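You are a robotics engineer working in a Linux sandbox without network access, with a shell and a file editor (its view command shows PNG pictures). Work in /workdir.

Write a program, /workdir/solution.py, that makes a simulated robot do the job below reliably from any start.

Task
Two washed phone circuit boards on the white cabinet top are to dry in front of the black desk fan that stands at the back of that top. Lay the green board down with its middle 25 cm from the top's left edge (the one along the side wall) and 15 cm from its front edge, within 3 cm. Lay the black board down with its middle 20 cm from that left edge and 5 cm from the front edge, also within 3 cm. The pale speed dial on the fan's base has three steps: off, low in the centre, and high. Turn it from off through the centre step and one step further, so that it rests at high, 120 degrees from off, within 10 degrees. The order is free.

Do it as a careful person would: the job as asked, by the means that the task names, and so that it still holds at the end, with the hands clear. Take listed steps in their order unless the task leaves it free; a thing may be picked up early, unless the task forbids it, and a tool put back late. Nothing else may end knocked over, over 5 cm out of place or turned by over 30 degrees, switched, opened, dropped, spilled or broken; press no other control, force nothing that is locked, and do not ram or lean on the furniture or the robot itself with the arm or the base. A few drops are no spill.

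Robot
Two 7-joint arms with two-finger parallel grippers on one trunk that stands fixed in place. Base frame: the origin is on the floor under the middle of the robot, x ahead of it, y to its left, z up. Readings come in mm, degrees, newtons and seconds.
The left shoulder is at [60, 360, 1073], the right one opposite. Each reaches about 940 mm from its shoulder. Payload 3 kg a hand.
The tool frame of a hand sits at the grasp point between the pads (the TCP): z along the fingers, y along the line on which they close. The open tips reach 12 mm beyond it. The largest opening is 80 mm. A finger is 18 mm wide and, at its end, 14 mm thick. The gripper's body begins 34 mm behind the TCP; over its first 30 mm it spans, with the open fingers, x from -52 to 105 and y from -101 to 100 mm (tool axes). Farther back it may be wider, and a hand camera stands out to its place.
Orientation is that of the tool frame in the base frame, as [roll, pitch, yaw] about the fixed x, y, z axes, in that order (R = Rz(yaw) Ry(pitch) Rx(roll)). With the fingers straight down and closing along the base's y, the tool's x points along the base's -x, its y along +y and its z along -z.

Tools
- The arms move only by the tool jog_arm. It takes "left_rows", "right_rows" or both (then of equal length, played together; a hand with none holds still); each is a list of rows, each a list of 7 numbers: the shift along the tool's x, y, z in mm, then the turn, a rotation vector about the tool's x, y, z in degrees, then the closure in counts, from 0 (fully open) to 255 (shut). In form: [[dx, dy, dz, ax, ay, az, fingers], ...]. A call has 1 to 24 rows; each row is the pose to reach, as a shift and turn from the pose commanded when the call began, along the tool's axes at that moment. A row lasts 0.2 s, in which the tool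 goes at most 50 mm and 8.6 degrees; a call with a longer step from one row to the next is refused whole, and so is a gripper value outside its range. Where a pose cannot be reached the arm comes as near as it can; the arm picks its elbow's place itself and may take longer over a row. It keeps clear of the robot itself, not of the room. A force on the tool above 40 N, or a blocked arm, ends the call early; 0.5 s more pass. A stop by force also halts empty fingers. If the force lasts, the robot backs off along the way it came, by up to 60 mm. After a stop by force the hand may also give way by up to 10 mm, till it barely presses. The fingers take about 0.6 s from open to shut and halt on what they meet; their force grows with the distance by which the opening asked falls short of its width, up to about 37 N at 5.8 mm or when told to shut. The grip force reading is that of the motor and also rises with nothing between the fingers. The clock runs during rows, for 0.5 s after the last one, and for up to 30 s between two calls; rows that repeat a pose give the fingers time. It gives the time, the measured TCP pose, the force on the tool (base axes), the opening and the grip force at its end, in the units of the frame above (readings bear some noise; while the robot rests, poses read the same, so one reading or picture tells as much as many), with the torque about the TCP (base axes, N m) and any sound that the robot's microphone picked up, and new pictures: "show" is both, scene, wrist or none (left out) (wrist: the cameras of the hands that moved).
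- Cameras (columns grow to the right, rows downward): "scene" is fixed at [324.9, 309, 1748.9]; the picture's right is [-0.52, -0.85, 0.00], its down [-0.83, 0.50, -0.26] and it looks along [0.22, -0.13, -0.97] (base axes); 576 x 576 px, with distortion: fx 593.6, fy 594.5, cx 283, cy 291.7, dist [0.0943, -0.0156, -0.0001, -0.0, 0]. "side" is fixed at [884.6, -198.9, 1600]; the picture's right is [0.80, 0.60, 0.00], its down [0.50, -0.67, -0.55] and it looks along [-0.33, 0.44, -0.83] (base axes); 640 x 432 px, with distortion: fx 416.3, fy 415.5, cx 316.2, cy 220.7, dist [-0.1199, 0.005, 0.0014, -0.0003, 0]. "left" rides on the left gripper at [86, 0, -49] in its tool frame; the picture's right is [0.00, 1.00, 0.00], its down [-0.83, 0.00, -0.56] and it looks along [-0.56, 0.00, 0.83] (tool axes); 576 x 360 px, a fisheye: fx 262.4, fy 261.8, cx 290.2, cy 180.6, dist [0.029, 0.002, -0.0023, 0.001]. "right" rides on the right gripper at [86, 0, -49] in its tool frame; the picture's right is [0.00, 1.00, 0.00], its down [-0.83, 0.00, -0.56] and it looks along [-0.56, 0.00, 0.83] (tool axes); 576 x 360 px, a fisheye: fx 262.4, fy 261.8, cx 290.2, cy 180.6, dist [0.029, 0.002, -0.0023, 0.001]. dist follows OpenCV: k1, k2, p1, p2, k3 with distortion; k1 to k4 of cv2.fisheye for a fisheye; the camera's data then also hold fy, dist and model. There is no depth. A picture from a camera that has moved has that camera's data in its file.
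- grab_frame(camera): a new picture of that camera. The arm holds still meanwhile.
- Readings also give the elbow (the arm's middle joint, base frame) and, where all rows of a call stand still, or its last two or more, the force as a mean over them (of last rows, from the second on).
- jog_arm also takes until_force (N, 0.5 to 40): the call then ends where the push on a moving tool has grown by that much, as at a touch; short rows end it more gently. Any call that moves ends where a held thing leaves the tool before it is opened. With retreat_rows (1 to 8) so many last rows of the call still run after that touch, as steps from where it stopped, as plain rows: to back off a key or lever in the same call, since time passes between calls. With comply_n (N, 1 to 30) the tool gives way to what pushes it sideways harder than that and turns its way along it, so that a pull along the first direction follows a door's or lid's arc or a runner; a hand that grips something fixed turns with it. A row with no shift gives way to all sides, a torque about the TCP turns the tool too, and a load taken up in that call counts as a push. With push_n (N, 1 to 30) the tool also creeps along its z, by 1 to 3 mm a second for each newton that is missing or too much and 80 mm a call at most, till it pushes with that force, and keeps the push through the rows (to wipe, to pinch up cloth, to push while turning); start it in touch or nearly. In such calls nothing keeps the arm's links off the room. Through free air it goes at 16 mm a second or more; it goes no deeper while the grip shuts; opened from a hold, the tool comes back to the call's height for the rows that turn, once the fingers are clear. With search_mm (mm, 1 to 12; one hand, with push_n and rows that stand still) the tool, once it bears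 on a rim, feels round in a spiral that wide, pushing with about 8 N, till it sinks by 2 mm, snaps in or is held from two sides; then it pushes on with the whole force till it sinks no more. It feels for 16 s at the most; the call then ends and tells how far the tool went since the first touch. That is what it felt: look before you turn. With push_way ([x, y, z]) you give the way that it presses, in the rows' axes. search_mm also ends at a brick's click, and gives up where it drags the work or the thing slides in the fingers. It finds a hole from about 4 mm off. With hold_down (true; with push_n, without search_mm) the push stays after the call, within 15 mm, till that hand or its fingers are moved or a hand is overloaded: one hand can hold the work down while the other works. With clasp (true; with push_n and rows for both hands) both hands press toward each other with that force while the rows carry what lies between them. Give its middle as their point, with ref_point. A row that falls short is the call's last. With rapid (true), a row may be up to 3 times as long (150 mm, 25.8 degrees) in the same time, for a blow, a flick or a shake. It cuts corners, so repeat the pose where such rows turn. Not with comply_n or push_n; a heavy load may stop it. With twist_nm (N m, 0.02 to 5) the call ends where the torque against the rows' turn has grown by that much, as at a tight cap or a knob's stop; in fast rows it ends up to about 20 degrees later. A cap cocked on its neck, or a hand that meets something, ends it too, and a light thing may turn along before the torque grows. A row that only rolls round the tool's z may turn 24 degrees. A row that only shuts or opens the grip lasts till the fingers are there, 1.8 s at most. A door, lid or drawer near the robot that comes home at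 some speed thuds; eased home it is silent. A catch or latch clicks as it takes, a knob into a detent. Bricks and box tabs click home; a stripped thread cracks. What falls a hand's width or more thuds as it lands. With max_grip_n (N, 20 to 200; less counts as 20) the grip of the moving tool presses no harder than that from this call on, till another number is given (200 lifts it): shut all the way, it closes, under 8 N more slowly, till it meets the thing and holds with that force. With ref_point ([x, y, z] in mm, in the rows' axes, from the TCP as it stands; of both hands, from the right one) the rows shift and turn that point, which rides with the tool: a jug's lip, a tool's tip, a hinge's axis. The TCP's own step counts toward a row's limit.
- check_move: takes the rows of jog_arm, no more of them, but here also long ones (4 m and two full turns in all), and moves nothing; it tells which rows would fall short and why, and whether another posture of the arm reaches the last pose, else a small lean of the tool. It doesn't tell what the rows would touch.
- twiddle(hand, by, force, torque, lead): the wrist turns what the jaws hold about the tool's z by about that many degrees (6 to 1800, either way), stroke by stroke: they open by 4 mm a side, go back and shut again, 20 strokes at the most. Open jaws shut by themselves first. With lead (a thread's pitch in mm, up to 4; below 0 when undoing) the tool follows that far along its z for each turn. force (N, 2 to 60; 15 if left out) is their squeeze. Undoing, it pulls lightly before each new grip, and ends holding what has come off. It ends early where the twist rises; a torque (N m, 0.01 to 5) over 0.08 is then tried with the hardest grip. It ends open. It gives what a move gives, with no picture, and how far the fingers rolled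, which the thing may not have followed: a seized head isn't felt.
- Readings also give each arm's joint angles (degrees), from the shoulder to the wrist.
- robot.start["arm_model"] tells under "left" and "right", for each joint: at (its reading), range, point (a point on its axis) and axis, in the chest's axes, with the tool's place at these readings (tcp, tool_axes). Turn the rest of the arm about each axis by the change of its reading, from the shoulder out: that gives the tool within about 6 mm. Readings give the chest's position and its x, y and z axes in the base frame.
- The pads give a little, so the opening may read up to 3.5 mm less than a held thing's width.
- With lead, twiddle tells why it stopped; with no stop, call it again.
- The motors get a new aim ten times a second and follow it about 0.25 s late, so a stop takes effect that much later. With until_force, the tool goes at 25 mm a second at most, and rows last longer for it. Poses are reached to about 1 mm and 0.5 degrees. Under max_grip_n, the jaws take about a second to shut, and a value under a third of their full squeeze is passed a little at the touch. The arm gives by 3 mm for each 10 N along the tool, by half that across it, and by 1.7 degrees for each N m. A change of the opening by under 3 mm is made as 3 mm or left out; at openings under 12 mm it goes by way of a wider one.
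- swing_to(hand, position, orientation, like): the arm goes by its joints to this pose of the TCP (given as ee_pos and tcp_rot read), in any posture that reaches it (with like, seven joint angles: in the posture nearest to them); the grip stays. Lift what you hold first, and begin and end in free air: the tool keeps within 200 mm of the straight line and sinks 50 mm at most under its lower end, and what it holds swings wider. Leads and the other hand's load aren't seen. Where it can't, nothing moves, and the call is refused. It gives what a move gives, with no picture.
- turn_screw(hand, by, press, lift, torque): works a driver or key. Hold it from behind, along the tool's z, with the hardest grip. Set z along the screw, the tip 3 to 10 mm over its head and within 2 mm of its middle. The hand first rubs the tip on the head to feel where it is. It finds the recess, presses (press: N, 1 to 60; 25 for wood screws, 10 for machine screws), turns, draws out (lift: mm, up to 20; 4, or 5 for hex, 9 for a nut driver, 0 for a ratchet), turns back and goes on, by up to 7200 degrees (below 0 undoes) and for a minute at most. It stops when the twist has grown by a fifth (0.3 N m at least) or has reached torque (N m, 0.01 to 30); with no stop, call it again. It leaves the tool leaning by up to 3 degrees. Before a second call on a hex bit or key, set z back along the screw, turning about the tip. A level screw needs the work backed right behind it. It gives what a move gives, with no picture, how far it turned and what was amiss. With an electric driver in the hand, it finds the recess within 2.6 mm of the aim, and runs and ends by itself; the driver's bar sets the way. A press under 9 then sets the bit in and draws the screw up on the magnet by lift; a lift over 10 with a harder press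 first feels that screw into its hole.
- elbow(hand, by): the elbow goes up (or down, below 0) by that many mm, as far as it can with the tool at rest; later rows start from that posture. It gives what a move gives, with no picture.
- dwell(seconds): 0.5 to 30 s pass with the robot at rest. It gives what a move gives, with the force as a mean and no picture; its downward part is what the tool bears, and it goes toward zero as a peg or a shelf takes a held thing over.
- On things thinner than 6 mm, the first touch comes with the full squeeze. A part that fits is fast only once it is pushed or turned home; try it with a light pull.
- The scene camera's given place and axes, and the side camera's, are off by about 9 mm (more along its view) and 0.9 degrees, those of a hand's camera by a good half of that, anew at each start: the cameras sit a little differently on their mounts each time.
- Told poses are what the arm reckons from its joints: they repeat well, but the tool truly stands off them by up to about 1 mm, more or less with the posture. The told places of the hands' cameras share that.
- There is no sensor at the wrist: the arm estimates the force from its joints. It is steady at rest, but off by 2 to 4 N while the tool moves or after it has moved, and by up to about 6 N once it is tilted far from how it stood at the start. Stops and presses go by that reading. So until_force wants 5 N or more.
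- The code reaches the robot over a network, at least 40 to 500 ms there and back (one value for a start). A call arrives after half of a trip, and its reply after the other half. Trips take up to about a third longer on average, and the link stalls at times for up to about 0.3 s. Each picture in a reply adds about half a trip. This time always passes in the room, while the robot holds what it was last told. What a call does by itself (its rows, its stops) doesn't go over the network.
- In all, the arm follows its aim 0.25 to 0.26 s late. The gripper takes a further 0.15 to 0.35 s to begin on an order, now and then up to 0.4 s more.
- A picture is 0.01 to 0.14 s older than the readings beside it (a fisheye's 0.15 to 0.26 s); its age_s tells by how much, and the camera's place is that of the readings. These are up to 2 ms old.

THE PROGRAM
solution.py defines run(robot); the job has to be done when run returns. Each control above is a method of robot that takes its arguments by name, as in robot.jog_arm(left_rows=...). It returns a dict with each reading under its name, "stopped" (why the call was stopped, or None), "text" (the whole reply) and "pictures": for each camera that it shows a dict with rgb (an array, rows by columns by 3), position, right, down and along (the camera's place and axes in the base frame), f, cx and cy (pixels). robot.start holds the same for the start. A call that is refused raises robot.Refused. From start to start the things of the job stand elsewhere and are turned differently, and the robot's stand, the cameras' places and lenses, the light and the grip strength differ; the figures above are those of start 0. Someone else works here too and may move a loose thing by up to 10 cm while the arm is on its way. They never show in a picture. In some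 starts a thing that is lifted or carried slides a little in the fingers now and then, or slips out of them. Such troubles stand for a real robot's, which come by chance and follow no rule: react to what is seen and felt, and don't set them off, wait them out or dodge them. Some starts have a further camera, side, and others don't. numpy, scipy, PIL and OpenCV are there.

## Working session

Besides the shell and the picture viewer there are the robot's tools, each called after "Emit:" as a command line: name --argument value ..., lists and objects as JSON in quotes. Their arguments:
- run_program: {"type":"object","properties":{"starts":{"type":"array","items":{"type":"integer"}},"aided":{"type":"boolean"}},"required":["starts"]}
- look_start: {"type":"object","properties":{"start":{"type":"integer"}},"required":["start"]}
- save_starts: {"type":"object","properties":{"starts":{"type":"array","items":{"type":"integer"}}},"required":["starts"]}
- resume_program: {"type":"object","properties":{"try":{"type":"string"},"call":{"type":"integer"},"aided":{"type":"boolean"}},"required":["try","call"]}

Start 0 reads:
time: 0.0
left_ee_pos: [380.0, 411.4, 1065.3]
left_tcp_rot: [-180.0, 0.0, 180.0]
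left_contact_force: [0.0, 0.0, 0.0]
left_torque: [0.0, 0.0, 0.0]
left_opening: 80.0
left_grip_force: 0.1
left_joint angles: [-12.4, -41.2, 3.0, 157.0, 2.2, 64.2, -11.0]
left_elbow: [-81.9, 325.0, 1365.1]
right_ee_pos: [408.1, -44.8, 1060.3]
right_tcp_rot: [179.9, 0.0, 179.9]
right_contact_force: [0.0, 0.0, 0.0]
right_torque: [0.0, 0.0, 0.0]
right_opening: 80.0
right_grip_force: 0.1
right_joint angles: [36.4, -12.7, 5.5, 134.4, 1.5, 58.2, 41.1]
right_elbow: [64.2, -347.1, 1399.0]
chest position: [0.1, -0.1, 1073.0]
chest axes: [[1.0, 0.0, 0.0], [0.0, 1.0, 0.0], [0.0, 0.0, 1.0]]
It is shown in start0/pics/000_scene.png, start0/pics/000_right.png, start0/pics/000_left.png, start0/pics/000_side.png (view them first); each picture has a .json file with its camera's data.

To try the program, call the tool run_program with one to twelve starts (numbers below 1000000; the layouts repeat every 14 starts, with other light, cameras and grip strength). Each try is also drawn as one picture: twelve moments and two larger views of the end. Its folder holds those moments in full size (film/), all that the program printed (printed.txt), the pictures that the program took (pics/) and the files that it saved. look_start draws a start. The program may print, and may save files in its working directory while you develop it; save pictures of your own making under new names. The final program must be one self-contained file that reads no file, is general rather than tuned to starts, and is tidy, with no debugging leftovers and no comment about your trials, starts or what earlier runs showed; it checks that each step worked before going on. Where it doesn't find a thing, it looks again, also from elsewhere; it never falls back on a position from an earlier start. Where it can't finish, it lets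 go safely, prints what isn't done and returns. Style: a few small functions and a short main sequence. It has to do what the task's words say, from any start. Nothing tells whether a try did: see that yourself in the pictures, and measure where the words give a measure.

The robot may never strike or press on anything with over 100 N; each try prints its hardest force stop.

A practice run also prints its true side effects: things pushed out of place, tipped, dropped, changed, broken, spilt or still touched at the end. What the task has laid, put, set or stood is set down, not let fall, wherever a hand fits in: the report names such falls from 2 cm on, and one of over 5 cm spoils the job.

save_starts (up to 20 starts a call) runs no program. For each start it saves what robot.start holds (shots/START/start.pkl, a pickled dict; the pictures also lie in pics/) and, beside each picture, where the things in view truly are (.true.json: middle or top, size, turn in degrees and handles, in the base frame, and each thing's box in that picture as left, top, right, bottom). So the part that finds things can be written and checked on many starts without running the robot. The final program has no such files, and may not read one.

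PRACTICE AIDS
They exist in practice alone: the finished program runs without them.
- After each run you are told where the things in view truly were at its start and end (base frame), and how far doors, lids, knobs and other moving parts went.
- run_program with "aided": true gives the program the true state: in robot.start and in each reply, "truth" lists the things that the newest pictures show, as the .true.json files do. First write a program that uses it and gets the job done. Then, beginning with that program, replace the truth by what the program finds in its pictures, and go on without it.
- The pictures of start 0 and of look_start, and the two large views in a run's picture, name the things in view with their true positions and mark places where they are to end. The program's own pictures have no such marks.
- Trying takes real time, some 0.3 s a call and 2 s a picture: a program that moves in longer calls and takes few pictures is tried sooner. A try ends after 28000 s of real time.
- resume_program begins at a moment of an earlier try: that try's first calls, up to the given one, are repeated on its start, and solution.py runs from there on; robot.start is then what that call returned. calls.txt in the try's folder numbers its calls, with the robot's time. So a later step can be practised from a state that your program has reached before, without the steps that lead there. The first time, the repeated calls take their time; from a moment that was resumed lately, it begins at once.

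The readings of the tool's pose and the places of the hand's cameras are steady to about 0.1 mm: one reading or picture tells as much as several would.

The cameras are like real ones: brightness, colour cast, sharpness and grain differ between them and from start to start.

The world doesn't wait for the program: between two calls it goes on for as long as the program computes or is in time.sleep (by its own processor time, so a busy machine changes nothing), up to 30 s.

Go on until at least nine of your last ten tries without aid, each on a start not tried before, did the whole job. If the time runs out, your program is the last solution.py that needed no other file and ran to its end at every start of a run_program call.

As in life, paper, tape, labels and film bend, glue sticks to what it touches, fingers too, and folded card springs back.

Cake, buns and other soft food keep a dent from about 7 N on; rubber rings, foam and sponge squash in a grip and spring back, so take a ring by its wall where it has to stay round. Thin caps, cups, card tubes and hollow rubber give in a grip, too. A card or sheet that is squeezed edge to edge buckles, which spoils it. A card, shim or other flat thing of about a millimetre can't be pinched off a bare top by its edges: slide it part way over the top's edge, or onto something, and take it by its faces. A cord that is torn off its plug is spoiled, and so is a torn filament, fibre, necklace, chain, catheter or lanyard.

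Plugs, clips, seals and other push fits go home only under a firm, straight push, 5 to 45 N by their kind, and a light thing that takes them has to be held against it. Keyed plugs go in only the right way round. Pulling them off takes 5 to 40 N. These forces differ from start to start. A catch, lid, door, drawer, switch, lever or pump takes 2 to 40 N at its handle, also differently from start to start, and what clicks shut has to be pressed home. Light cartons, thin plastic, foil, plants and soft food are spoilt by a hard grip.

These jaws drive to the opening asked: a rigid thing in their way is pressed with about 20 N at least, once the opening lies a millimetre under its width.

```bash
cd /workdir; ls -laR . | head -50; for f in start0/pics/*.json; do echo $f; cat $f; echo; done; nproc; python3 -c "import cv2, scipy, numpy; print(cv2.__version__, scipy.__version__, numpy.__version__)"
```

```text
.:
total 16
drwxr-xr-x  4 agent agent 4096 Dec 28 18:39 .
drwxr-xr-x 22 root  root  4096 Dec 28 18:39 ..
drwxr-xr-x  2 agent agent 4096 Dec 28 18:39 pics
drwxr-xr-x  3 agent agent 4096 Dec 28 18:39 start0

./pics:
total 8
drwxr-xr-x 2 agent agent 4096 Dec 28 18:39 .
drwxr-xr-x 4 agent agent 4096 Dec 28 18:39 ..

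./start0:
total 12
drwxr-xr-x 3 agent agent 4096 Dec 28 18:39 .
drwxr-xr-x 4 agent agent 4096 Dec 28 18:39 ..
drwxr-xr-x 2 agent agent 4096 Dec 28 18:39 pics

./start0/pics:
total 1460
drwxr-xr-x 2 agent agent   4096 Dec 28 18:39 .
drwxr-xr-x 3 agent agent   4096 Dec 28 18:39 ..
-rw-r--r-- 1 agent agent    268 Jan  1  1970 000_left.json
-rw-r--r-- 1 agent agent 283114 Jan  1  1970 000_left.png
-rw-r--r-- 1 agent agent    262 Jan  1  1970 000_right.json
-rw-r--r-- 1 agent agent 314659 Jan  1  1970 000_right.png
-rw-r--r-- 1 agent agent    273 Jan  1  1970 000_scene.json
-rw-r--r-- 1 agent agent 460823 Jan  1  1970 000_scene.png
-rw-r--r-- 1 agent agent    274 Jan  1  1970 000_side.json
-rw-r--r-- 1 agent agent 403267 Jan  1  1970 000_side.png
start0/pics/000_left.json
{"position": [293.9, 411.0, 1114.2], "right": [-0.0005, 1.0, -0.0011], "down": [0.8261, 0.0009, 0.5635], "along": [0.5635, -0.0007, -0.8261], "f": 262.4, "cx": 290.2, "cy": 180.6, "fy": 261.8, "dist": [0.029, 0.002, -0.0023, 0.001], "model": "fisheye", "age_s": 0.179}
start0/pics/000_right.json
{"position": [321.7, -44.3, 1110.0], "right": [0.001, 1.0, -0.0], "down": [0.8264, -0.0009, 0.563], "along": [0.563, -0.0006, -0.8265], "f": 262.4, "cx": 290.2, "cy": 180.6, "fy": 261.8, "dist": [0.029, 0.002, -0.0023, 0.001], "model": "fisheye", "age_s": 0.236}
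start0/pics/000_scene.json
{"position": [324.9, 309.0, 1748.9], "right": [-0.5186, -0.855, 0.0], "down": [-0.8267, 0.5014, -0.2555], "along": [0.2185, -0.1325, -0.9668], "f": 593.6, "cx": 283.0, "cy": 291.7, "fy": 594.5, "dist": [0.0943, -0.0156, -0.0001, -0.0, 0], "model": "radial", "age_s": 0.051}
start0/pics/000_side.json
{"position": [884.6, -198.9, 1600.0], "right": [0.7999, 0.6002, 0.0], "down": [0.5003, -0.6668, -0.5523], "along": [-0.3315, 0.4418, -0.8336], "f": 416.3, "cx": 316.2, "cy": 220.7, "fy": 415.5, "dist": [-0.1199, 0.005, 0.0014, -0.0003, 0], "model": "radial", "age_s": 0.092}
2
4.12.0 1.16.1 2.3.5
```

View /workdir/start0/pics/000_scene.png

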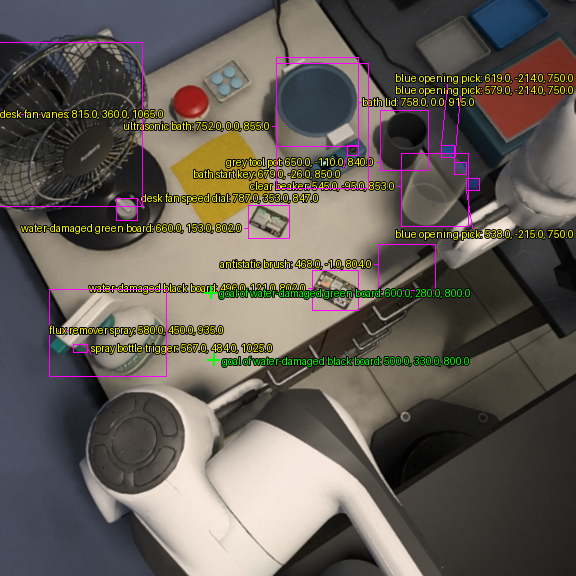

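View /workdir/start0/pics/000_right.png

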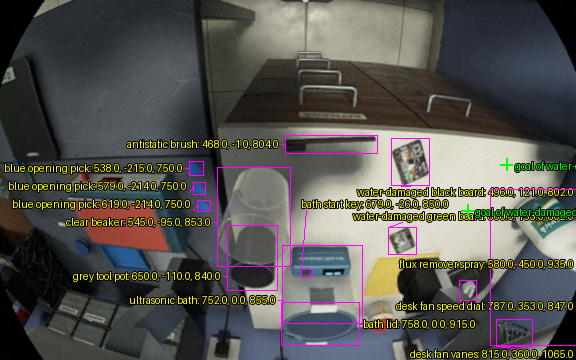

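View /workdir/start0/pics/000_left.png

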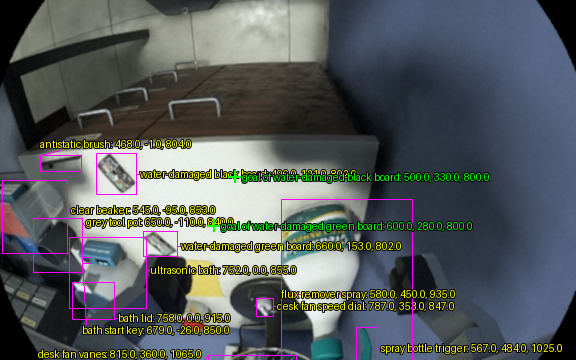

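View /workdir/start0/pics/000_side.png

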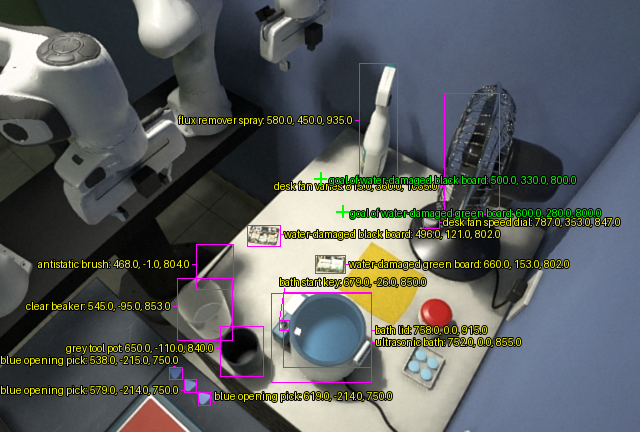

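Emit:
save_starts --starts '[0,1,2,3,4,5,6,7,8,9,10,11,12,13,14,15,16,17,18,19]'

```text
shots/0: start.pkl, pics/000_scene.true.json, pics/000_right.true.json, pics/000_left.true.json, pics/000_side.true.json
shots/1: start.pkl, pics/000_scene.true.json, pics/000_right.true.json, pics/000_left.true.json, pics/000_side.true.json
shots/2: start.pkl, pics/000_scene.true.json, pics/000_right.true.json, pics/000_left.true.json, pics/000_side.true.json
shots/3: start.pkl, pics/000_scene.true.json, pics/000_right.true.json, pics/000_left.true.json, pics/000_side.true.json
shots/4: start.pkl, pics/000_scene.true.json, pics/000_right.true.json, pics/000_left.true.json, pics/000_side.true.json
shots/5: start.pkl, pics/000_scene.true.json, pics/000_right.true.json, pics/000_left.true.json, pics/000_side.true.json
shots/6: start.pkl, pics/000_scene.true.json, pics/000_right.true.json, pics/000_left.true.json, pics/000_side.true.json
shots/7: start.pkl, pics/000_scene.true.json, pics/000_right.true.json, pics/000_left.true.json, pics/000_side.true.json
shots/8: start.pkl, pics/000_scene.true.json, pics/000_right.true.json, pics/000_left.true.json, pics/000_side.true.json
shots/9: start.pkl, pics/000_scene.true.json, pics/000_right.true.json, pics/000_left.true.json, pics/000_side.true.json
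shots/10: start.pkl, pics/000_scene.true.json, pics/000_right.true.json, pics/000_left.true.json, pics/000_side.true.json
shots/11: start.pkl, pics/000_scene.true.json, pics/000_right.true.json, pics/000_left.true.json, pics/000_side.true.json
shots/12: start.pkl, pics/000_scene.true.json, pics/000_right.true.json, pics/000_left.true.json, pics/000_side.true.json
shots/13: start.pkl, pics/000_scene.true.json, pics/000_right.true.json, pics/000_left.true.json, pics/000_side.true.json
shots/14: start.pkl, pics/000_scene.true.json, pics/000_right.true.json, pics/000_left.true.json, pics/000_side.true.json
shots/15: start.pkl, pics/000_scene.true.json, pics/000_right.true.json, pics/000_left.true.json, pics/000_side.true.json
shots/16: start.pkl, pics/000_scene.true.json, pics/000_right.true.json, pics/000_left.true.json, pics/000_side.true.json
shots/17: start.pkl, pics/000_scene.true.json, pics/000_right.true.json, pics/000_left.true.json, pics/000_side.true.json
shots/18: start.pkl, pics/000_scene.true.json, pics/000_right.true.json, pics/000_left.true.json, pics/000_side.true.json
shots/19: start.pkl, pics/000_scene.true.json, pics/000_right.true.json, pics/000_left.true.json, pics/000_side.true.json
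```

```bash
cd /workdir; ls shots/0/pics; cat shots/0/pics/000_scene.true.json; echo; python3 -c "
import pickle
d=pickle.load(open('shots/0/start.pkl','rb'))
for k,v in d.items():
    if k=='pictures':
        for c,p in v.items(): print(c,{a:(b.shape if a=='rgb' else b) for a,b in p.items()})
    else: print(k,':',v)
"
```

```text
000_left.json
000_left.png
000_left.true.json
000_right.json
000_right.png
000_right.true.json
000_scene.json
000_scene.png
000_scene.true.json
000_side.json
000_side.png
000_side.true.json
{"time_s": 0.0, "things": [{"name": "water-damaged green board", "centre": [660.0, 153.0, 802.0], "size": [60.0, 39.0, 3.0], "yaw": 32.0, "tilt": 0, "foot_top_z": [800.0, 803.0], "box": [248, 205, 289, 238]}, {"name": "spares cabinet top", "top": [600.0, 190.0, 800.0], "size": [620.0, 260.0], "yaw": -90.0}, {"name": "water-damaged black board", "centre": [496.0, 121.0, 802.0], "size": [65.0, 44.0, 4.0], "yaw": 29.0, "tilt": 0, "foot_top_z": [800.0, 804.0], "box": [312, 270, 358, 310]}, {"name": "desk fan speed dial", "centre": [787.0, 353.0, 847.0], "handles": [[787.0, 353.0, 846.0]], "moves": "turns", "axis": [0.0, 0.0, -1.0], "pivot": [787.0, 353.0, 836.0], "now": 0.0, "shut_open": [0.0, 120.0], "box": [116, 198, 137, 220]}, {"name": "spray bottle trigger", "centre": [567.0, 484.0, 1025.0], "handles": [[565.0, 491.0, 1020.0]], "moves": "turns", "axis": [-0.94, -0.34, 0.0], "pivot": [569.0, 481.0, 1048.0], "now": -0.0, "shut_open": [0.0, 20.0], "box": [73, 344, 87, 352]}, {"name": "clear beaker", "centre": [545.0, -95.0, 853.0], "size": [86.0, 84.0, 105.0], "yaw": -90.0, "tilt": 0, "foot_top_z": [800.0, 905.0], "box": [401, 153, 468, 226]}, {"name": "antistatic brush", "centre": [468.0, -1.0, 804.0], "size": [120.0, 9.0, 15.0], "yaw": -86.0, "tilt": 90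, "foot_top_z": [800.0, 809.0], "box": [378, 244, 435, 290]}, {"name": "flux remover spray", "centre": [580.0, 450.0, 935.0], "size": [111.0, 58.0, 270.0], "yaw": -70.0, "tilt": 0, "foot_top_z": [800.0, 1070.0], "box": [49, 289, 166, 376]}, {"name": "grey tool pot", "centre": [650.0, -110.0, 840.0], "size": [70.0, 68.0, 80.0], "yaw": -90.0, "tilt": 0, "foot_top_z": [800.0, 880.0], "box": [380, 110, 428, 170]}, {"name": "bath start key", "centre": [679.0, -26.0, 850.0], "handles": [[679.0, -26.0, 851.0]], "moves": "slides", "axis": [0.0, 0.0, -1.0], "now": -0.0, "shut_open": [0.0, 2.0], "box": [347, 145, 358, 155]}, {"name": "blue opening pick", "centre": [538.0, -215.0, 750.0], "size": [24.0, 25.0, 1.0], "yaw": -81.0, "tilt": 0, "foot_top_z": [750.0, 751.0], "box": [466, 178, 479, 190]}, {"name": "bath lid", "centre": [758.0, 0.0, 915.0], "handles": [[680.0, 0.0, 914.0]], "moves": "turns", "axis": [0.0, 1.0, 0.0], "pivot": [830.0, 0.0, 915.0], "now": -0.0, "shut_open": [0.0, 105.0], "box": [276, 57, 358, 146]}, {"name": "blue opening pick", "centre": [579.0, -214.0, 750.0], "size": [24.0, 25.0, 1.0], "yaw": -100.0, "tilt": 0, "foot_top_z": [750.0, 751.0], "box": [454, 162, 466, 174]}, {"name": "ultrasonic bath", "centre": [752.0, 0.0, 855.0], "size": [134.0, 172.0, 110.0], "yaw": -90.0, "tilt": 0, "foot_top_z": [800.0, 910.0], "box": [276, 63, 368, 188]}, {"name": "blue opening pick", "centre": [619.0, -214.0, 750.0], "size": [24.0, 25.0, 1.0], "yaw": -95.0, "tilt": 0, "foot_top_z": [750.0, 751.0], "box": [441, 145, 454, 157]}, {"name": "desk fan vanes", "centre": [815.0, 360.0, 1065.0], "moves": "turns", "axis": [0.97, 0.26, 0.0], "pivot": [840.0, 367.0, 1065.0], "now": 0.0, "shut_open": [0.0, 180.0], "box": [-16, 42, 142, 206]}]}
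stopped : None
text : time: 0.0
left_ee_pos: [380.0, 411.4, 1065.3]
left_tcp_rot: [-180.0, 0.0, 180.0]
left_contact_force: [0.0, 0.0, 0.0]
left_torque: [0.0, 0.0, 0.0]
left_opening: 80.0
left_grip_force: 0.1
left_joint angles: [-12.4, -41.2, 3.0, 157.0, 2.2, 64.2, -11.0]
left_elbow: [-81.9, 325.0, 1365.1]
right_ee_pos: [408.1, -44.8, 1060.3]
right_tcp_rot: [179.9, 0.0, 179.9]
right_contact_force: [0.0, 0.0, 0.0]
right_torque: [0.0, 0.0, 0.0]
right_opening: 80.0
right_grip_force: 0.1
right_joint angles: [36.4, -12.7, 5.5, 134.4, 1.5, 58.2, 41.1]
right_elbow: [64.2, -347.1, 1399.0]
chest position: [0.1, -0.1, 1073.0]
chest axes: [[1.0, 0.0, 0.0], [0.0, 1.0, 0.0], [0.0, 0.0, 1.0]]
time : 0.0
left_ee_pos : [380.0, 411.4, 1065.3]
left_tcp_rot : [-180.0, 0.0, 180.0]
left_contact_force : [0.0, 0.0, 0.0]
left_torque : [0.0, 0.0, 0.0]
left_opening : 80.0
left_grip_force : 0.1
left_joint angles : [-12.4, -41.2, 3.0, 157.0, 2.2, 64.2, -11.0]
left_elbow : [-81.9, 325.0, 1365.1]
right_ee_pos : [408.1, -44.8, 1060.3]
right_tcp_rot : [179.9, 0.0, 179.9]
right_contact_force : [0.0, 0.0, 0.0]
right_torque : [0.0, 0.0, 0.0]
right_opening : 80.0
right_grip_force : 0.1
right_joint angles : [36.4, -12.7, 5.5, 134.4, 1.5, 58.2, 41.1]
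right_elbow : [64.2, -347.1, 1399.0]
chest position : [0.1, -0.1, 1073.0]
chest axes : [[1.0, 0.0, 0.0], [0.0, 1.0, 0.0], [0.0, 0.0, 1.0]]
scene {'position': array([ 324.9,  309. , 1748.9]), 'right': array([-0.5186, -0.855 ,  0.    ]), 'down': array([-0.8267,  0.5014, -0.2555]), 'along': array([ 0.2185, -0.1325, -0.9668]), 'f': 593.6, 'cx': 283.0, 'cy': 291.7, 'fy': 594.5, 'dist': array([ 0.0943, -0.0156, -0.0001, -0.    ,  0.    ]), 'model': 'radial', 'age_s': 0.051, 'rgb': (576, 576, 3)}
right {'position': array([ 321.7,  -44.3, 1110. ]), 'right': array([ 0.001,  1.   , -0.   ]), 'down': array([ 0.8264, -0.0009,  0.563 ]), 'along': array([ 5.630e-01, -6.000e-04, -8.265e-01]), 'f': 262.4, 'cx': 290.2, 'cy': 180.6, 'fy': 261.8, 'dist': array([ 0.029 ,  0.002 , -0.0023,  0.001 ]), 'model': 'fisheye', 'age_s': 0.236, 'rgb': (360, 576, 3)}
left {'position': array([ 293.9,  411. , 1114.2]), 'right': array([-5.0e-04,  1.0e+00, -1.1e-03]), 'down': array([0.8261, 0.0009, 0.5635]), 'along': array([ 5.635e-01, -7.000e-04, -8.261e-01]), 'f': 262.4, 'cx': 290.2, 'cy': 180.6, 'fy': 261.8, 'dist': array([ 0.029 ,  0.002 , -0.0023,  0.001 ]), 'model': 'fisheye', 'age_s': 0.179, 'rgb': (360, 576, 3)}
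side {'position': array([ 884.6, -198.9, 1600. ]), 'right': array([0.7999, 0.6002, 0.    ]), 'down': array([ 0.5003, -0.6668, -0.5523]), 'along': array([-0.3315,  0.4418, -0.8336]), 'f': 416.3, 'cx': 316.2, 'cy': 220.7, 'fy': 415.5, 'dist': array([-0.1199,  0.005 ,  0.0014, -0.0003,  0.    ]), 'model': 'radial', 'age_s': 0.092, 'rgb': (432, 640, 3)}
arm_model : {'left': {'at': [-12.35, -41.16, 3.03, 156.95, 2.21, 64.16, -11.03], 'range': [[-164.0, 164.0], [-99.0, 99.0], [-164.0, 164.0], [6.0, 174.0], [-164.0, 164.0], [-33.0, 179.0], [-209.0, 119.0]], 'point': [[60.0, 360.0, 0.0], [60.0, 360.0, 0.0], [-143.2, 315.5, 237.9], [-81.7, 324.5, 292.1], [293.5, 394.4, 199.1], [293.5, 394.4, 199.1], [379.9, 411.3, 92.2]], 'axis': [[0.0, 0.0, -1.0], [-0.2139, 0.9769, 0.0], [0.643, 0.1408, -0.7529], [-0.1748, 0.984, 0.0347], [-0.8836, -0.1723, 0.4354], [-0.1914, 0.9815, 0.0], [-0.0004, -0.0001, 1.0]], 'slides': [False, False, False, False, False, False, False], 'tcp': [379.9, 411.3, -7.8], 'tool_axes': [[-1.0, -0.0001, -0.0004], [-0.0001, 1.0, 0.0001], [0.0004, 0.0001, -1.0]]}, 'right': {'at': [36.38, -12.68, 5.54, 134.37, 1.49, 58.24, 41.07], 'range': [[-164.0, 164.0], [-99.0, 99.0], [-164.0, 164.0], [6.0, 174.0], [-164.0, 164.0], [-33.0, 179.0], [-209.0, 119.0]], 'point': [[60.0, -360.0, 0.0], [60.0, -360.0, 0.0], [4.2, -401.1, 308.3], [64.0, -347.2, 326.3], [341.7, -102.8, 194.4], [341.7, -102.8, 194.4], [408.1, -45.0, 87.4]], 'axis': [[0.0, 0.0, 1.0], [-0.5931, 0.8051, 0.0], [-0.1767, -0.1301, 0.9756], [-0.6661, 0.7455, -0.0212], [0.6415, 0.5583, -0.5261], [-0.656, 0.7547, 0.0009], [-0.0004, 0.0009, -1.0]], 'slides': [False, False, False, False, False, False, False], 'tcp': [408.0, -44.9, -12.6], 'tool_axes': [[-1.0, 0.0013, 0.0004], [0.0013, 1.0, 0.0009], [-0.0004, 0.0009, -1.0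]]}}
```

```bash
cd /workdir; cat > summ.py <<'E'
import json,pickle,glob,sys
for s in range(20):
    d=pickle.load(open(f'shots/{s}/start.pkl','rb'))
    T={}
    for f in glob.glob(f'shots/{s}/pics/*.true.json'):
        for t in json.load(open(f))['things']:
            T.setdefault(t['name'],t)
    print('==',s,list(d['pictures']),d['left_ee_pos'],d['left_tcp_rot'],d['right_ee_pos'],d['right_tcp_rot'],d['chest position'], d['pictures']['scene']['position'])
    for n,t in T.items():
        if 'pick' in n or 'key' in n or 'lid' in n or 'trigger' in n: continue
        print('   ',n,t.get('centre',t.get('top')),t.get('size'),t.get('yaw'),t.get('axis',''),t.get('now',''),t.get('pivot',''))
E
python3 summ.py
```

```text
== 0 ['scene', 'right', 'left', 'side'] [380.0, 411.4, 1065.3] [-180.0, 0.0, 180.0] [408.1, -44.8, 1060.3] [179.9, 0.0, 179.9] [0.1, -0.1, 1073.0] [ 324.9  309.  1748.9]
    water-damaged green board [660.0, 153.0, 802.0] [60.0, 39.0, 3.0] 32.0   
    spares cabinet top [600.0, 190.0, 800.0] [620.0, 260.0] -90.0   
    water-damaged black board [496.0, 121.0, 802.0] [65.0, 44.0, 4.0] 29.0   
    desk fan speed dial [787.0, 353.0, 847.0] None None [0.0, 0.0, -1.0] 0.0 [787.0, 353.0, 836.0]
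    clear beaker [545.0, -95.0, 853.0] [86.0, 84.0, 105.0] -90.0   
    antistatic brush [468.0, -1.0, 804.0] [120.0, 9.0, 15.0] -86.0   
    flux remover spray [580.0, 450.0, 935.0] [111.0, 58.0, 270.0] -70.0   
    grey tool pot [650.0, -110.0, 840.0] [70.0, 68.0, 80.0] -90.0   
    ultrasonic bath [752.0, 0.0, 855.0] [134.0, 172.0, 110.0] -90.0   
    desk fan vanes [815.0, 360.0, 1065.0] None None [0.97, 0.26, 0.0] 0.0 [840.0, 367.0, 1065.0]
== 1 ['scene', 'right', 'left', 'side'] [475.8, 428.7, 1067.8] [-180.0, 0.0, -180.0] [481.5, -54.8, 992.1] [-180.0, 0.0, -180.0] [-0.1, 0.2, 1072.9] [ 482.9  277.7 1782.3]
    water-damaged green board [657.0, 143.0, 802.0] [60.0, 39.0, 3.0] -83.0   
    spares cabinet top [600.0, 190.0, 800.0] [620.0, 260.0] -90.0   
    water-damaged black board [499.0, 119.0, 802.0] [65.0, 44.0, 4.0] 167.0   
    desk fan speed dial [787.0, 353.0, 847.0] None None [0.0, 0.0, -1.0] 0.0 [787.0, 353.0, 836.0]
    clear beaker [545.0, -95.0, 853.0] [86.0, 84.0, 105.0] -90.0   
    antistatic brush [468.0, -1.0, 804.0] [120.0, 9.0, 15.0] -86.0   
    flux remover spray [580.0, 450.0, 935.0] [111.0, 58.0, 270.0] -70.0   
    grey tool pot [650.0, -110.0, 840.0] [70.0, 68.0, 80.0] -90.0   
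    ultrasonic bath [752.0, 0.0, 855.0] [134.0, 172.0, 110.0] -90.0   
    desk fan vanes [815.0, 360.0, 1065.0] None None [0.97, 0.26, 0.0] 0.0 [840.0, 367.0, 1065.0]
== 2 ['scene', 'right', 'left', 'side'] [397.9, 393.6, 1043.5] [-180.0, -0.1, 180.0] [566.5, 6.2, 1079.7] [-180.0, 0.0, -180.0] [-0.0, 0.1, 1072.8] [ 269.2  104.4 1740.1]
    water-damaged green board [635.0, 142.0, 802.0] [60.0, 39.0, 3.0] 73.0   
    spares cabinet top [600.0, 190.0, 800.0] [620.0, 260.0] -90.0   
    water-damaged black board [550.0, 104.0, 802.0] [65.0, 44.0, 4.0] -93.0   
    desk fan speed dial [787.0, 353.0, 847.0] None None [0.0, 0.0, -1.0] 0.0 [787.0, 353.0, 836.0]
    flux remover spray [580.0, 450.0, 935.0] [111.0, 58.0, 270.0] -70.0   
    clear beaker [545.0, -95.0, 853.0] [86.0, 84.0, 105.0] -90.0   
    grey tool pot [650.0, -110.0, 840.0] [70.0, 68.0, 80.0] -90.0   
    antistatic brush [468.0, -1.0, 804.0] [120.0, 9.0, 15.0] -86.0   
    ultrasonic bath [752.0, 0.0, 855.0] [134.0, 172.0, 110.0] -90.0   
    yellow microfibre cloth [774.0, 182.0, 801.0] None None   
== 3 ['scene', 'right', 'left', 'side'] [475.8, 447.0, 1023.1] [-180.0, 0.0, -180.0] [544.6, 17.6, 997.0] [-180.0, 0.0, 179.9] [0.1, -0.0, 1073.2] [ 455.8  305.4 1763.4]
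    water-damaged green board [763.0, 139.0, 802.0] [60.0, 39.0, 3.0] -115.0   
    spares cabinet top [700.0, 190.0, 800.0] [620.0, 260.0] -90.0   
    water-damaged black board [661.0, 166.0, 802.0] [65.0, 44.0, 4.0] 140.0   
    desk fan speed dial [887.0, 353.0, 847.0] None None [0.0, 0.0, -1.0] 0.0 [887.0, 353.0, 836.0]
    antistatic brush [568.0, -1.0, 804.0] [120.0, 9.0, 15.0] -86.0   
    clear beaker [645.0, -95.0, 853.0] [86.0, 84.0, 105.0] -90.0   
    flux remover spray [680.0, 450.0, 935.0] [111.0, 58.0, 270.0] -70.0   
    grey tool pot [750.0, -110.0, 840.0] [70.0, 68.0, 80.0] -90.0   
    ultrasonic bath [852.0, 0.0, 855.0] [134.0, 172.0, 110.0] -90.0   
    batteries drawer [714.0, 8.0, 677.0] None None [-1.0, 0.0, 0.0] 0.0 
== 4 ['scene', 'right', 'left', 'side'] [392.4, 398.8, 1060.3] [-180.0, 0.0, 180.0] [482.8, -48.2, 1021.5] [180.0, 0.0, 179.9] [-0.1, 0.1, 1073.1] [ 406.3  263.6 1768.2]
    water-damaged green board [691.0, 102.0, 802.0] [60.0, 39.0, 3.0] -7.0   
    spares cabinet top [650.0, 190.0, 800.0] [620.0, 260.0] -90.0   
    water-damaged black board [599.0, 132.0, 802.0] [65.0, 44.0, 4.0] -147.0   
    desk fan speed dial [837.0, 353.0, 847.0] None None [0.0, 0.0, -1.0] 0.0 [837.0, 353.0, 836.0]
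    clear beaker [595.0, -95.0, 853.0] [86.0, 84.0, 105.0] -90.0   
    antistatic brush [518.0, -1.0, 804.0] [120.0, 9.0, 15.0] -86.0   
    grey tool pot [700.0, -110.0, 840.0] [70.0, 68.0, 80.0] -90.0   
    flux remover spray [630.0, 450.0, 935.0] [111.0, 58.0, 270.0] -70.0   
    ultrasonic bath [802.0, 0.0, 855.0] [134.0, 172.0, 110.0] -90.0   
    batteries drawer [664.0, 8.0, 677.0] None None [-1.0, 0.0, 0.0] 0.0 
== 5 ['scene', 'right', 'left', 'side'] [386.5, 418.1, 1017.8] [180.0, 0.0, 180.0] [616.6, 43.5, 990.4] [-179.9, -0.1, 180.0] [0.1, 0.1, 1073.0] [ 565.9  100.3 1782. ]
    water-damaged green board [660.0, 161.0, 802.0] [60.0, 39.0, 3.0] 123.0   
    spares cabinet top [600.0, 190.0, 800.0] [620.0, 260.0] -90.0   
    water-damaged black board [555.0, 139.0, 802.0] [65.0, 44.0, 4.0] -45.0   
    desk fan speed dial [787.0, 353.0, 847.0] None None [0.0, 0.0, -1.0] 0.0 [787.0, 353.0, 836.0]
    ultrasonic bath [752.0, 0.0, 855.0] [134.0, 172.0, 110.0] -90.0   
    clear beaker [545.0, -95.0, 853.0] [86.0, 84.0, 105.0] -90.0   
    grey tool pot [650.0, -110.0, 840.0] [70.0, 68.0, 80.0] -90.0   
    flux remover spray [580.0, 450.0, 935.0] [111.0, 58.0, 270.0] -70.0   
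    antistatic brush [468.0, -1.0, 804.0] [120.0, 9.0, 15.0] -86.0   
    yellow microfibre cloth [774.0, 182.0, 801.0] None None   
    batteries drawer [614.0, 8.0, 677.0] None None [-1.0, 0.0, 0.0] 0.0 
    dial [900.0, 165.0, 848.0] None None [0.0, 0.0, -1.0] 0.0 [900.0, 165.0, 839.0]
    bath cleaning tablet [917.0, 67.0, 807.0] [22.0, 22.0, 6.0] -90.0   
== 6 ['scene', 'right', 'left', 'side'] [509.6, 423.7, 1060.6] [180.0, 0.0, -180.0] [407.8, -41.9, 1074.2] [-180.0, 0.1, -179.9] [-0.1, 0.2, 1072.8] [ 638.6   95.4 1775.1]
    water-damaged green board [662.0, 131.0, 802.0] [60.0, 39.0, 3.0] 178.0   
    spares cabinet top [600.0, 190.0, 800.0] [620.0, 260.0] -90.0   
    water-damaged black board [540.0, 101.0, 802.0] [65.0, 44.0, 4.0] 26.0   
    desk fan speed dial [787.0, 353.0, 847.0] None None [0.0, 0.0, -1.0] 0.0 [787.0, 353.0, 836.0]
    flux remover spray [580.0, 450.0, 935.0] [111.0, 58.0, 270.0] -70.0   
    clear beaker [545.0, -95.0, 853.0] [86.0, 84.0, 105.0] -90.0   
    antistatic brush [468.0, -1.0, 804.0] [120.0, 9.0, 15.0] -86.0   
    desk fan vanes [815.0, 360.0, 1065.0] None None [0.97, 0.26, 0.0] 0.0 [840.0, 367.0, 1065.0]
    grey tool pot [650.0, -110.0, 840.0] [70.0, 68.0, 80.0] -90.0   
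    desk fan [855.0, 371.0, 999.0] [268.0, 220.0, 399.0] -75.0   
    ultrasonic bath [752.0, 0.0, 855.0] [134.0, 172.0, 110.0] -90.0   
== 7 ['scene', 'right', 'left', 'side'] [462.2, 385.5, 1020.5] [180.0, 0.1, 180.0] [586.2, -14.0, 1032.0] [-179.9, 0.1, -179.9] [-0.1, 0.2, 1072.9] [ 845.8   51.2 2085.5]
    water-damaged green board [648.0, 173.0, 802.0] [60.0, 39.0, 3.0] -94.0   
    spares cabinet top [600.0, 190.0, 800.0] [620.0, 260.0] -90.0   
    water-damaged black board [544.0, 136.0, 802.0] [65.0, 44.0, 4.0] 175.0   
    desk fan speed dial [787.0, 353.0, 847.0] None None [0.0, 0.0, -1.0] 0.0 [787.0, 353.0, 836.0]
    flux remover spray [580.0, 450.0, 935.0] [111.0, 58.0, 270.0] -70.0   
    clear beaker [545.0, -95.0, 853.0] [86.0, 84.0, 105.0] -90.0   
    grey tool pot [650.0, -110.0, 840.0] [70.0, 68.0, 80.0] -90.0   
    ultrasonic bath [752.0, 0.0, 855.0] [134.0, 172.0, 110.0] -90.0   
    antistatic brush [468.0, -1.0, 804.0] [120.0, 9.0, 15.0] -86.0   
    desk fan vanes [815.0, 360.0, 1065.0] None None [0.97, 0.26, 0.0] 0.0 [840.0, 367.0, 1065.0]
== 8 ['scene', 'right', 'left', 'side'] [362.1, 323.6, 1084.2] [-179.8, 0.1, -179.8] [407.8, -47.0, 1046.6] [180.0, 0.0, -180.0] [0.2, -0.1, 1073.0] [ 362.3   69.5 1752.2]
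    water-damaged green board [686.0, 111.0, 802.0] [60.0, 39.0, 3.0] 20.0   
    spares cabinet top [650.0, 190.0, 800.0] [620.0, 260.0] -90.0   
    water-damaged black board [549.0, 132.0, 802.0] [65.0, 44.0, 4.0] -60.0   
    desk fan speed dial [837.0, 353.0, 847.0] None None [0.0, 0.0, -1.0] 0.0 [837.0, 353.0, 836.0]
    antistatic brush [518.0, -1.0, 804.0] [120.0, 9.0, 15.0] -86.0   
    clear beaker [595.0, -95.0, 853.0] [86.0, 84.0, 105.0] -90.0   
    flux remover spray [630.0, 450.0, 935.0] [111.0, 58.0, 270.0] -70.0   
    grey tool pot [700.0, -110.0, 840.0] [70.0, 68.0, 80.0] -90.0   
    ultrasonic bath [802.0, 0.0, 855.0] [134.0, 172.0, 110.0] -90.0   
== 9 ['scene', 'right', 'left', 'side'] [415.9, 341.2, 984.2] [-180.0, 0.0, -180.0] [651.3, -17.6, 1089.7] [-179.9, 0.1, -179.9] [-0.1, 0.0, 1073.0] [ 655.9  179.2 1777.9]
    water-damaged green board [607.0, 75.0, 802.0] [60.0, 39.0, 3.0] 114.0   
    spares cabinet top [600.0, 190.0, 800.0] [620.0, 260.0] -90.0   
    water-damaged black board [502.0, 113.0, 802.0] [65.0, 44.0, 4.0] -145.0   
    desk fan speed dial [787.0, 353.0, 847.0] None None [0.0, 0.0, -1.0] 0.0 [787.0, 353.0, 836.0]
    flux remover spray [580.0, 450.0, 935.0] [111.0, 58.0, 270.0] -70.0   
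    ultrasonic bath [752.0, 0.0, 855.0] [134.0, 172.0, 110.0] -90.0   
    grey tool pot [650.0, -110.0, 840.0] [70.0, 68.0, 80.0] -90.0   
    clear beaker [545.0, -95.0, 853.0] [86.0, 84.0, 105.0] -90.0   
    antistatic brush [468.0, -1.0, 804.0] [120.0, 9.0, 15.0] -86.0   
    yellow microfibre cloth [774.0, 182.0, 801.0] None None   
    ultrasonic bath plug [1013.0, -70.0, 950.0] [36.0, 40.0, 43.0] -90.0   
    spare charging board [890.0, -314.0, 1010.0] [29.0, 17.0, 4.0] -91.0   
    dial [900.0, 165.0, 848.0] None None [0.0, 0.0, -1.0] 0.0 [900.0, 165.0, 839.0]
== 10 ['scene', 'right', 'left', 'side'] [424.2, 375.2, 1030.6] [179.9, 0.0, -180.0] [632.6, -38.3, 992.2] [180.0, 0.0, 180.0] [-0.0, 0.1, 1073.0] [ 709.    95.3 1762.2]
    water-damaged green board [653.0, 126.0, 802.0] [60.0, 39.0, 3.0] 56.0   
    spares cabinet top [600.0, 190.0, 800.0] [620.0, 260.0] -90.0   
    water-damaged black board [555.0, 129.0, 802.0] [65.0, 44.0, 4.0] 55.0   
    desk fan speed dial [787.0, 353.0, 847.0] None None [0.0, 0.0, -1.0] 0.0 [787.0, 353.0, 836.0]
    grey tool pot [650.0, -110.0, 840.0] [70.0, 68.0, 80.0] -90.0   
    clear beaker [545.0, -95.0, 853.0] [86.0, 84.0, 105.0] -90.0   
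    ultrasonic bath [752.0, 0.0, 855.0] [134.0, 172.0, 110.0] -90.0   
    flux remover spray [580.0, 450.0, 935.0] [111.0, 58.0, 270.0] -70.0   
    antistatic brush [468.0, -1.0, 804.0] [120.0, 9.0, 15.0] -86.0   
    batteries drawer [614.0, 8.0, 677.0] None None [-1.0, 0.0, 0.0] 0.0 
== 11 ['scene', 'right', 'left', 'side'] [486.1, 382.3, 1004.6] [180.0, 0.0, -180.0] [409.5, -31.3, 1081.9] [-180.0, 0.0, 179.9] [0.0, 0.0, 1073.0] [ 658.2  225.  1776.9]
    water-damaged green board [620.0, 120.0, 802.0] [60.0, 39.0, 3.0] -90.0   
    spares cabinet top [600.0, 190.0, 800.0] [620.0, 260.0] -90.0   
    water-damaged black board [549.0, 89.0, 802.0] [65.0, 44.0, 4.0] 121.0   
    desk fan speed dial [787.0, 353.0, 847.0] None None [0.0, 0.0, -1.0] 0.0 [787.0, 353.0, 836.0]
    flux remover spray [580.0, 450.0, 935.0] [111.0, 58.0, 270.0] -70.0   
    clear beaker [545.0, -95.0, 853.0] [86.0, 84.0, 105.0] -90.0   
    antistatic brush [468.0, -1.0, 804.0] [120.0, 9.0, 15.0] -86.0   
    desk fan vanes [815.0, 360.0, 1065.0] None None [0.97, 0.26, 0.0] 0.0 [840.0, 367.0, 1065.0]
    grey tool pot [650.0, -110.0, 840.0] [70.0, 68.0, 80.0] -90.0   
    desk fan [855.0, 371.0, 999.0] [268.0, 220.0, 399.0] -75.0   
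    yellow microfibre cloth [774.0, 182.0, 801.0] None None   
    ultrasonic bath [752.0, 0.0, 855.0] [134.0, 172.0, 110.0] -90.0   
== 12 ['scene', 'right', 'left', 'side'] [459.0, 399.5, 1066.5] [-180.0, -0.1, 179.9] [512.6, -27.0, 1066.1] [180.0, 0.0, -179.9] [-0.1, -0.0, 1072.9] [ 353.5  147.6 1768.6]
    water-damaged green board [660.0, 153.0, 802.0] [60.0, 39.0, 3.0] 18.0   
    spares cabinet top [600.0, 190.0, 800.0] [620.0, 260.0] -90.0   
    water-damaged black board [536.0, 145.0, 802.0] [65.0, 44.0, 4.0] 173.0   
    desk fan speed dial [787.0, 353.0, 847.0] None None [0.0, 0.0, -1.0] 0.0 [787.0, 353.0, 836.0]
    flux remover spray [580.0, 450.0, 935.0] [111.0, 58.0, 270.0] -70.0   
    clear beaker [545.0, -95.0, 853.0] [86.0, 84.0, 105.0] -90.0   
    antistatic brush [468.0, -1.0, 804.0] [120.0, 9.0, 15.0] -86.0   
    grey tool pot [650.0, -110.0, 840.0] [70.0, 68.0, 80.0] -90.0   
    ultrasonic bath [752.0, 0.0, 855.0] [134.0, 172.0, 110.0] -90.0   
    desk fan vanes [815.0, 360.0, 1065.0] None None [0.97, 0.26, 0.0] 0.0 [840.0, 367.0, 1065.0]
== 13 ['scene', 'right', 'left', 'side'] [364.7, 409.4, 1036.6] [-179.9, -0.1, -180.0] [531.4, 13.1, 1057.5] [-180.0, 0.0, -180.0] [-0.1, 0.0, 1073.0] [ 717.3  126.8 1764. ]
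    water-damaged green board [651.0, 116.0, 802.0] [60.0, 39.0, 3.0] -8.0   
    spares cabinet top [600.0, 190.0, 800.0] [620.0, 260.0] -90.0   
    water-damaged black board [495.0, 150.0, 802.0] [65.0, 44.0, 4.0] 9.0   
    desk fan speed dial [787.0, 353.0, 847.0] None None [0.0, 0.0, -1.0] 0.0 [787.0, 353.0, 836.0]
    clear beaker [545.0, -95.0, 853.0] [86.0, 84.0, 105.0] -90.0   
    flux remover spray [580.0, 450.0, 935.0] [111.0, 58.0, 270.0] -70.0   
    antistatic brush [468.0, -1.0, 804.0] [120.0, 9.0, 15.0] -86.0   
    grey tool pot [650.0, -110.0, 840.0] [70.0, 68.0, 80.0] -90.0   
    ultrasonic bath [752.0, 0.0, 855.0] [134.0, 172.0, 110.0] -90.0   
    batteries drawer [614.0, 8.0, 677.0] None None [-1.0, 0.0, 0.0] 0.0 
    yellow microfibre cloth [774.0, 182.0, 801.0] None None   
== 14 ['scene', 'right', 'left', 'side'] [404.9, 443.2, 1063.3] [180.0, 0.0, -180.0] [513.8, -11.3, 1030.5] [180.0, 0.0, 180.0] [0.1, 0.1, 1073.0] [ 528.4  312.3 1779.9]
    water-damaged green board [660.0, 153.0, 802.0] [60.0, 39.0, 3.0] 32.0   
    spares cabinet top [600.0, 190.0, 800.0] [620.0, 260.0] -90.0   
    water-damaged black board [496.0, 121.0, 802.0] [65.0, 44.0, 4.0] 29.0   
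    desk fan speed dial [787.0, 353.0, 847.0] None None [0.0, 0.0, -1.0] 0.0 [787.0, 353.0, 836.0]
    clear beaker [545.0, -95.0, 853.0] [86.0, 84.0, 105.0] -90.0   
    antistatic brush [468.0, -1.0, 804.0] [120.0, 9.0, 15.0] -86.0   
    flux remover spray [580.0, 450.0, 935.0] [111.0, 58.0, 270.0] -70.0   
    grey tool pot [650.0, -110.0, 840.0] [70.0, 68.0, 80.0] -90.0   
    ultrasonic bath [752.0, 0.0, 855.0] [134.0, 172.0, 110.0] -90.0   
    batteries drawer [614.0, 8.0, 677.0] None None [-1.0, 0.0, 0.0] 0.0 
== 15 ['scene', 'right', 'left', 'side'] [443.9, 372.0, 1059.0] [180.0, -0.1, 179.9] [627.9, 46.7, 995.7] [180.0, 0.0, -180.0] [0.0, -0.1, 1073.1] [ 739.    82.7 1753.3]
    water-damaged green board [657.0, 143.0, 802.0] [60.0, 39.0, 3.0] -83.0   
    spares cabinet top [600.0, 190.0, 800.0] [620.0, 260.0] -90.0   
    water-damaged black board [499.0, 119.0, 802.0] [65.0, 44.0, 4.0] 167.0   
    desk fan speed dial [787.0, 353.0, 847.0] None None [0.0, 0.0, -1.0] 0.0 [787.0, 353.0, 836.0]
    ultrasonic bath [752.0, 0.0, 855.0] [134.0, 172.0, 110.0] -90.0   
    clear beaker [545.0, -95.0, 853.0] [86.0, 84.0, 105.0] -90.0   
    grey tool pot [650.0, -110.0, 840.0] [70.0, 68.0, 80.0] -90.0   
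    flux remover spray [580.0, 450.0, 935.0] [111.0, 58.0, 270.0] -70.0   
    antistatic brush [468.0, -1.0, 804.0] [120.0, 9.0, 15.0] -86.0   
    yellow microfibre cloth [774.0, 182.0, 801.0] None None   
    batteries drawer [614.0, 8.0, 677.0] None None [-1.0, 0.0, 0.0] 0.0 
    dial [900.0, 165.0, 848.0] None None [0.0, 0.0, -1.0] 0.0 [900.0, 165.0, 839.0]
    bath cleaning tablet [917.0, 67.0, 807.0] [22.0, 22.0, 6.0] -90.0   
== 16 ['scene', 'right', 'left', 'side'] [364.6, 320.6, 1081.5] [179.9, 0.0, 179.6] [627.2, -26.7, 1070.1] [-179.9, 0.0, -180.0] [0.0, -0.0, 1073.0] [ 559.1  348.  2127. ]
    water-damaged green board [635.0, 142.0, 802.0] [60.0, 39.0, 3.0] 73.0   
    spares cabinet top [600.0, 190.0, 800.0] [620.0, 260.0] -90.0   
    water-damaged black board [550.0, 104.0, 802.0] [65.0, 44.0, 4.0] -93.0   
    desk fan speed dial [787.0, 353.0, 847.0] None None [0.0, 0.0, -1.0] 0.0 [787.0, 353.0, 836.0]
    clear beaker [545.0, -95.0, 853.0] [86.0, 84.0, 105.0] -90.0   
    grey tool pot [650.0, -110.0, 840.0] [70.0, 68.0, 80.0] -90.0   
    ultrasonic bath [752.0, 0.0, 855.0] [134.0, 172.0, 110.0] -90.0   
    antistatic brush [468.0, -1.0, 804.0] [120.0, 9.0, 15.0] -86.0   
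    flux remover spray [580.0, 450.0, 935.0] [111.0, 58.0, 270.0] -70.0   
    yellow microfibre cloth [774.0, 182.0, 801.0] None None   
== 17 ['scene', 'right', 'left', 'side'] [412.7, 307.2, 984.1] [180.0, 0.1, 180.0] [654.1, 7.0, 1011.6] [180.0, 0.0, 180.0] [0.1, 0.2, 1073.1] [ 764.2  214.8 1776.6]
    water-damaged green board [763.0, 139.0, 802.0] [60.0, 39.0, 3.0] -115.0   
    spares cabinet top [700.0, 190.0, 800.0] [620.0, 260.0] -90.0   
    water-damaged black board [661.0, 167.0, 802.0] [65.0, 44.0, 4.0] 140.0   
    desk fan speed dial [887.0, 353.0, 847.0] None None [0.0, 0.0, -1.0] 0.0 [887.0, 353.0, 836.0]
    clear beaker [645.0, -95.0, 853.0] [86.0, 84.0, 105.0] -90.0   
    antistatic brush [568.0, -1.0, 804.0] [120.0, 9.0, 15.0] -86.0   
    grey tool pot [750.0, -110.0, 840.0] [70.0, 68.0, 80.0] -90.0   
    ultrasonic bath [852.0, 0.0, 855.0] [134.0, 172.0, 110.0] -90.0   
    flux remover spray [680.0, 450.0, 935.0] [111.0, 58.0, 270.0] -70.0   
    batteries drawer [714.0, 8.0, 677.0] None None [-1.0, 0.0, 0.0] 0.0 
    yellow microfibre cloth [874.0, 182.0, 801.0] None None   
== 18 ['scene', 'right', 'left', 'side'] [451.6, 346.0, 1000.9] [-180.0, 0.0, -180.0] [683.7, -23.8, 1019.8] [-180.0, 0.0, 180.0] [0.1, -0.1, 1072.9] [ 663.3  212.  1783.6]
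    water-damaged green board [691.0, 103.0, 802.0] [60.0, 39.0, 3.0] -7.0   
    spares cabinet top [650.0, 190.0, 800.0] [620.0, 260.0] -90.0   
    water-damaged black board [599.0, 133.0, 802.0] [65.0, 44.0, 4.0] -147.0   
    desk fan speed dial [837.0, 353.0, 847.0] None None [0.0, 0.0, -1.0] 0.0 [837.0, 353.0, 836.0]
    grey tool pot [700.0, -110.0, 840.0] [70.0, 68.0, 80.0] -90.0   
    clear beaker [595.0, -95.0, 853.0] [86.0, 84.0, 105.0] -90.0   
    ultrasonic bath [802.0, 0.0, 855.0] [134.0, 172.0, 110.0] -90.0   
    flux remover spray [630.0, 450.0, 935.0] [111.0, 58.0, 270.0] -70.0   
    antistatic brush [518.0, -1.0, 804.0] [120.0, 9.0, 15.0] -86.0   
    yellow microfibre cloth [824.0, 182.0, 801.0] None None   
    batteries drawer [664.0, 8.0, 677.0] None None [-1.0, 0.0, 0.0] 0.0 
== 19 ['scene', 'right', 'left', 'side'] [362.6, 426.7, 1032.4] [-180.0, 0.0, -180.0] [408.1, -41.9, 1072.8] [-180.0, 0.0, -180.0] [0.0, 0.0, 1073.1] [ 234.6  282.6 1729.9]
    water-damaged green board [660.0, 161.0, 802.0] [60.0, 39.0, 3.0] 123.0   
    spares cabinet top [600.0, 190.0, 800.0] [620.0, 260.0] -90.0   
    water-damaged black board [555.0, 140.0, 802.0] [65.0, 44.0, 4.0] -45.0   
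    desk fan speed dial [787.0, 353.0, 847.0] None None [0.0, 0.0, -1.0] 0.0 [787.0, 353.0, 836.0]
    flux remover spray [580.0, 450.0, 935.0] [111.0, 58.0, 270.0] -70.0   
    clear beaker [545.0, -95.0, 853.0] [86.0, 84.0, 105.0] -90.0   
    antistatic brush [468.0, -1.0, 804.0] [120.0, 9.0, 15.0] -86.0   
    grey tool pot [650.0, -110.0, 840.0] [70.0, 68.0, 80.0] -90.0   
    ultrasonic bath [752.0, 0.0, 855.0] [134.0, 172.0, 110.0] -90.0   
    batteries drawer [614.0, 8.0, 677.0] None None [-1.0, 0.0, 0.0] 0.0 
```

```bash
cd /workdir; python3 -c "
from PIL import Image
import numpy as np
for k,rg in enumerate([range(0,6),range(6,12),range(12,18)]):
    ims=[np.array(Image.open(f'shots/{s}/pics/000_scene.png').convert('RGB')) for s in rg]
    Image.fromarray(np.vstack([np.hstack(ims[:3]),np.hstack(ims[3:])])).save(f'pics/m_scene{k}.png')
"
```

```text
(no output)
```

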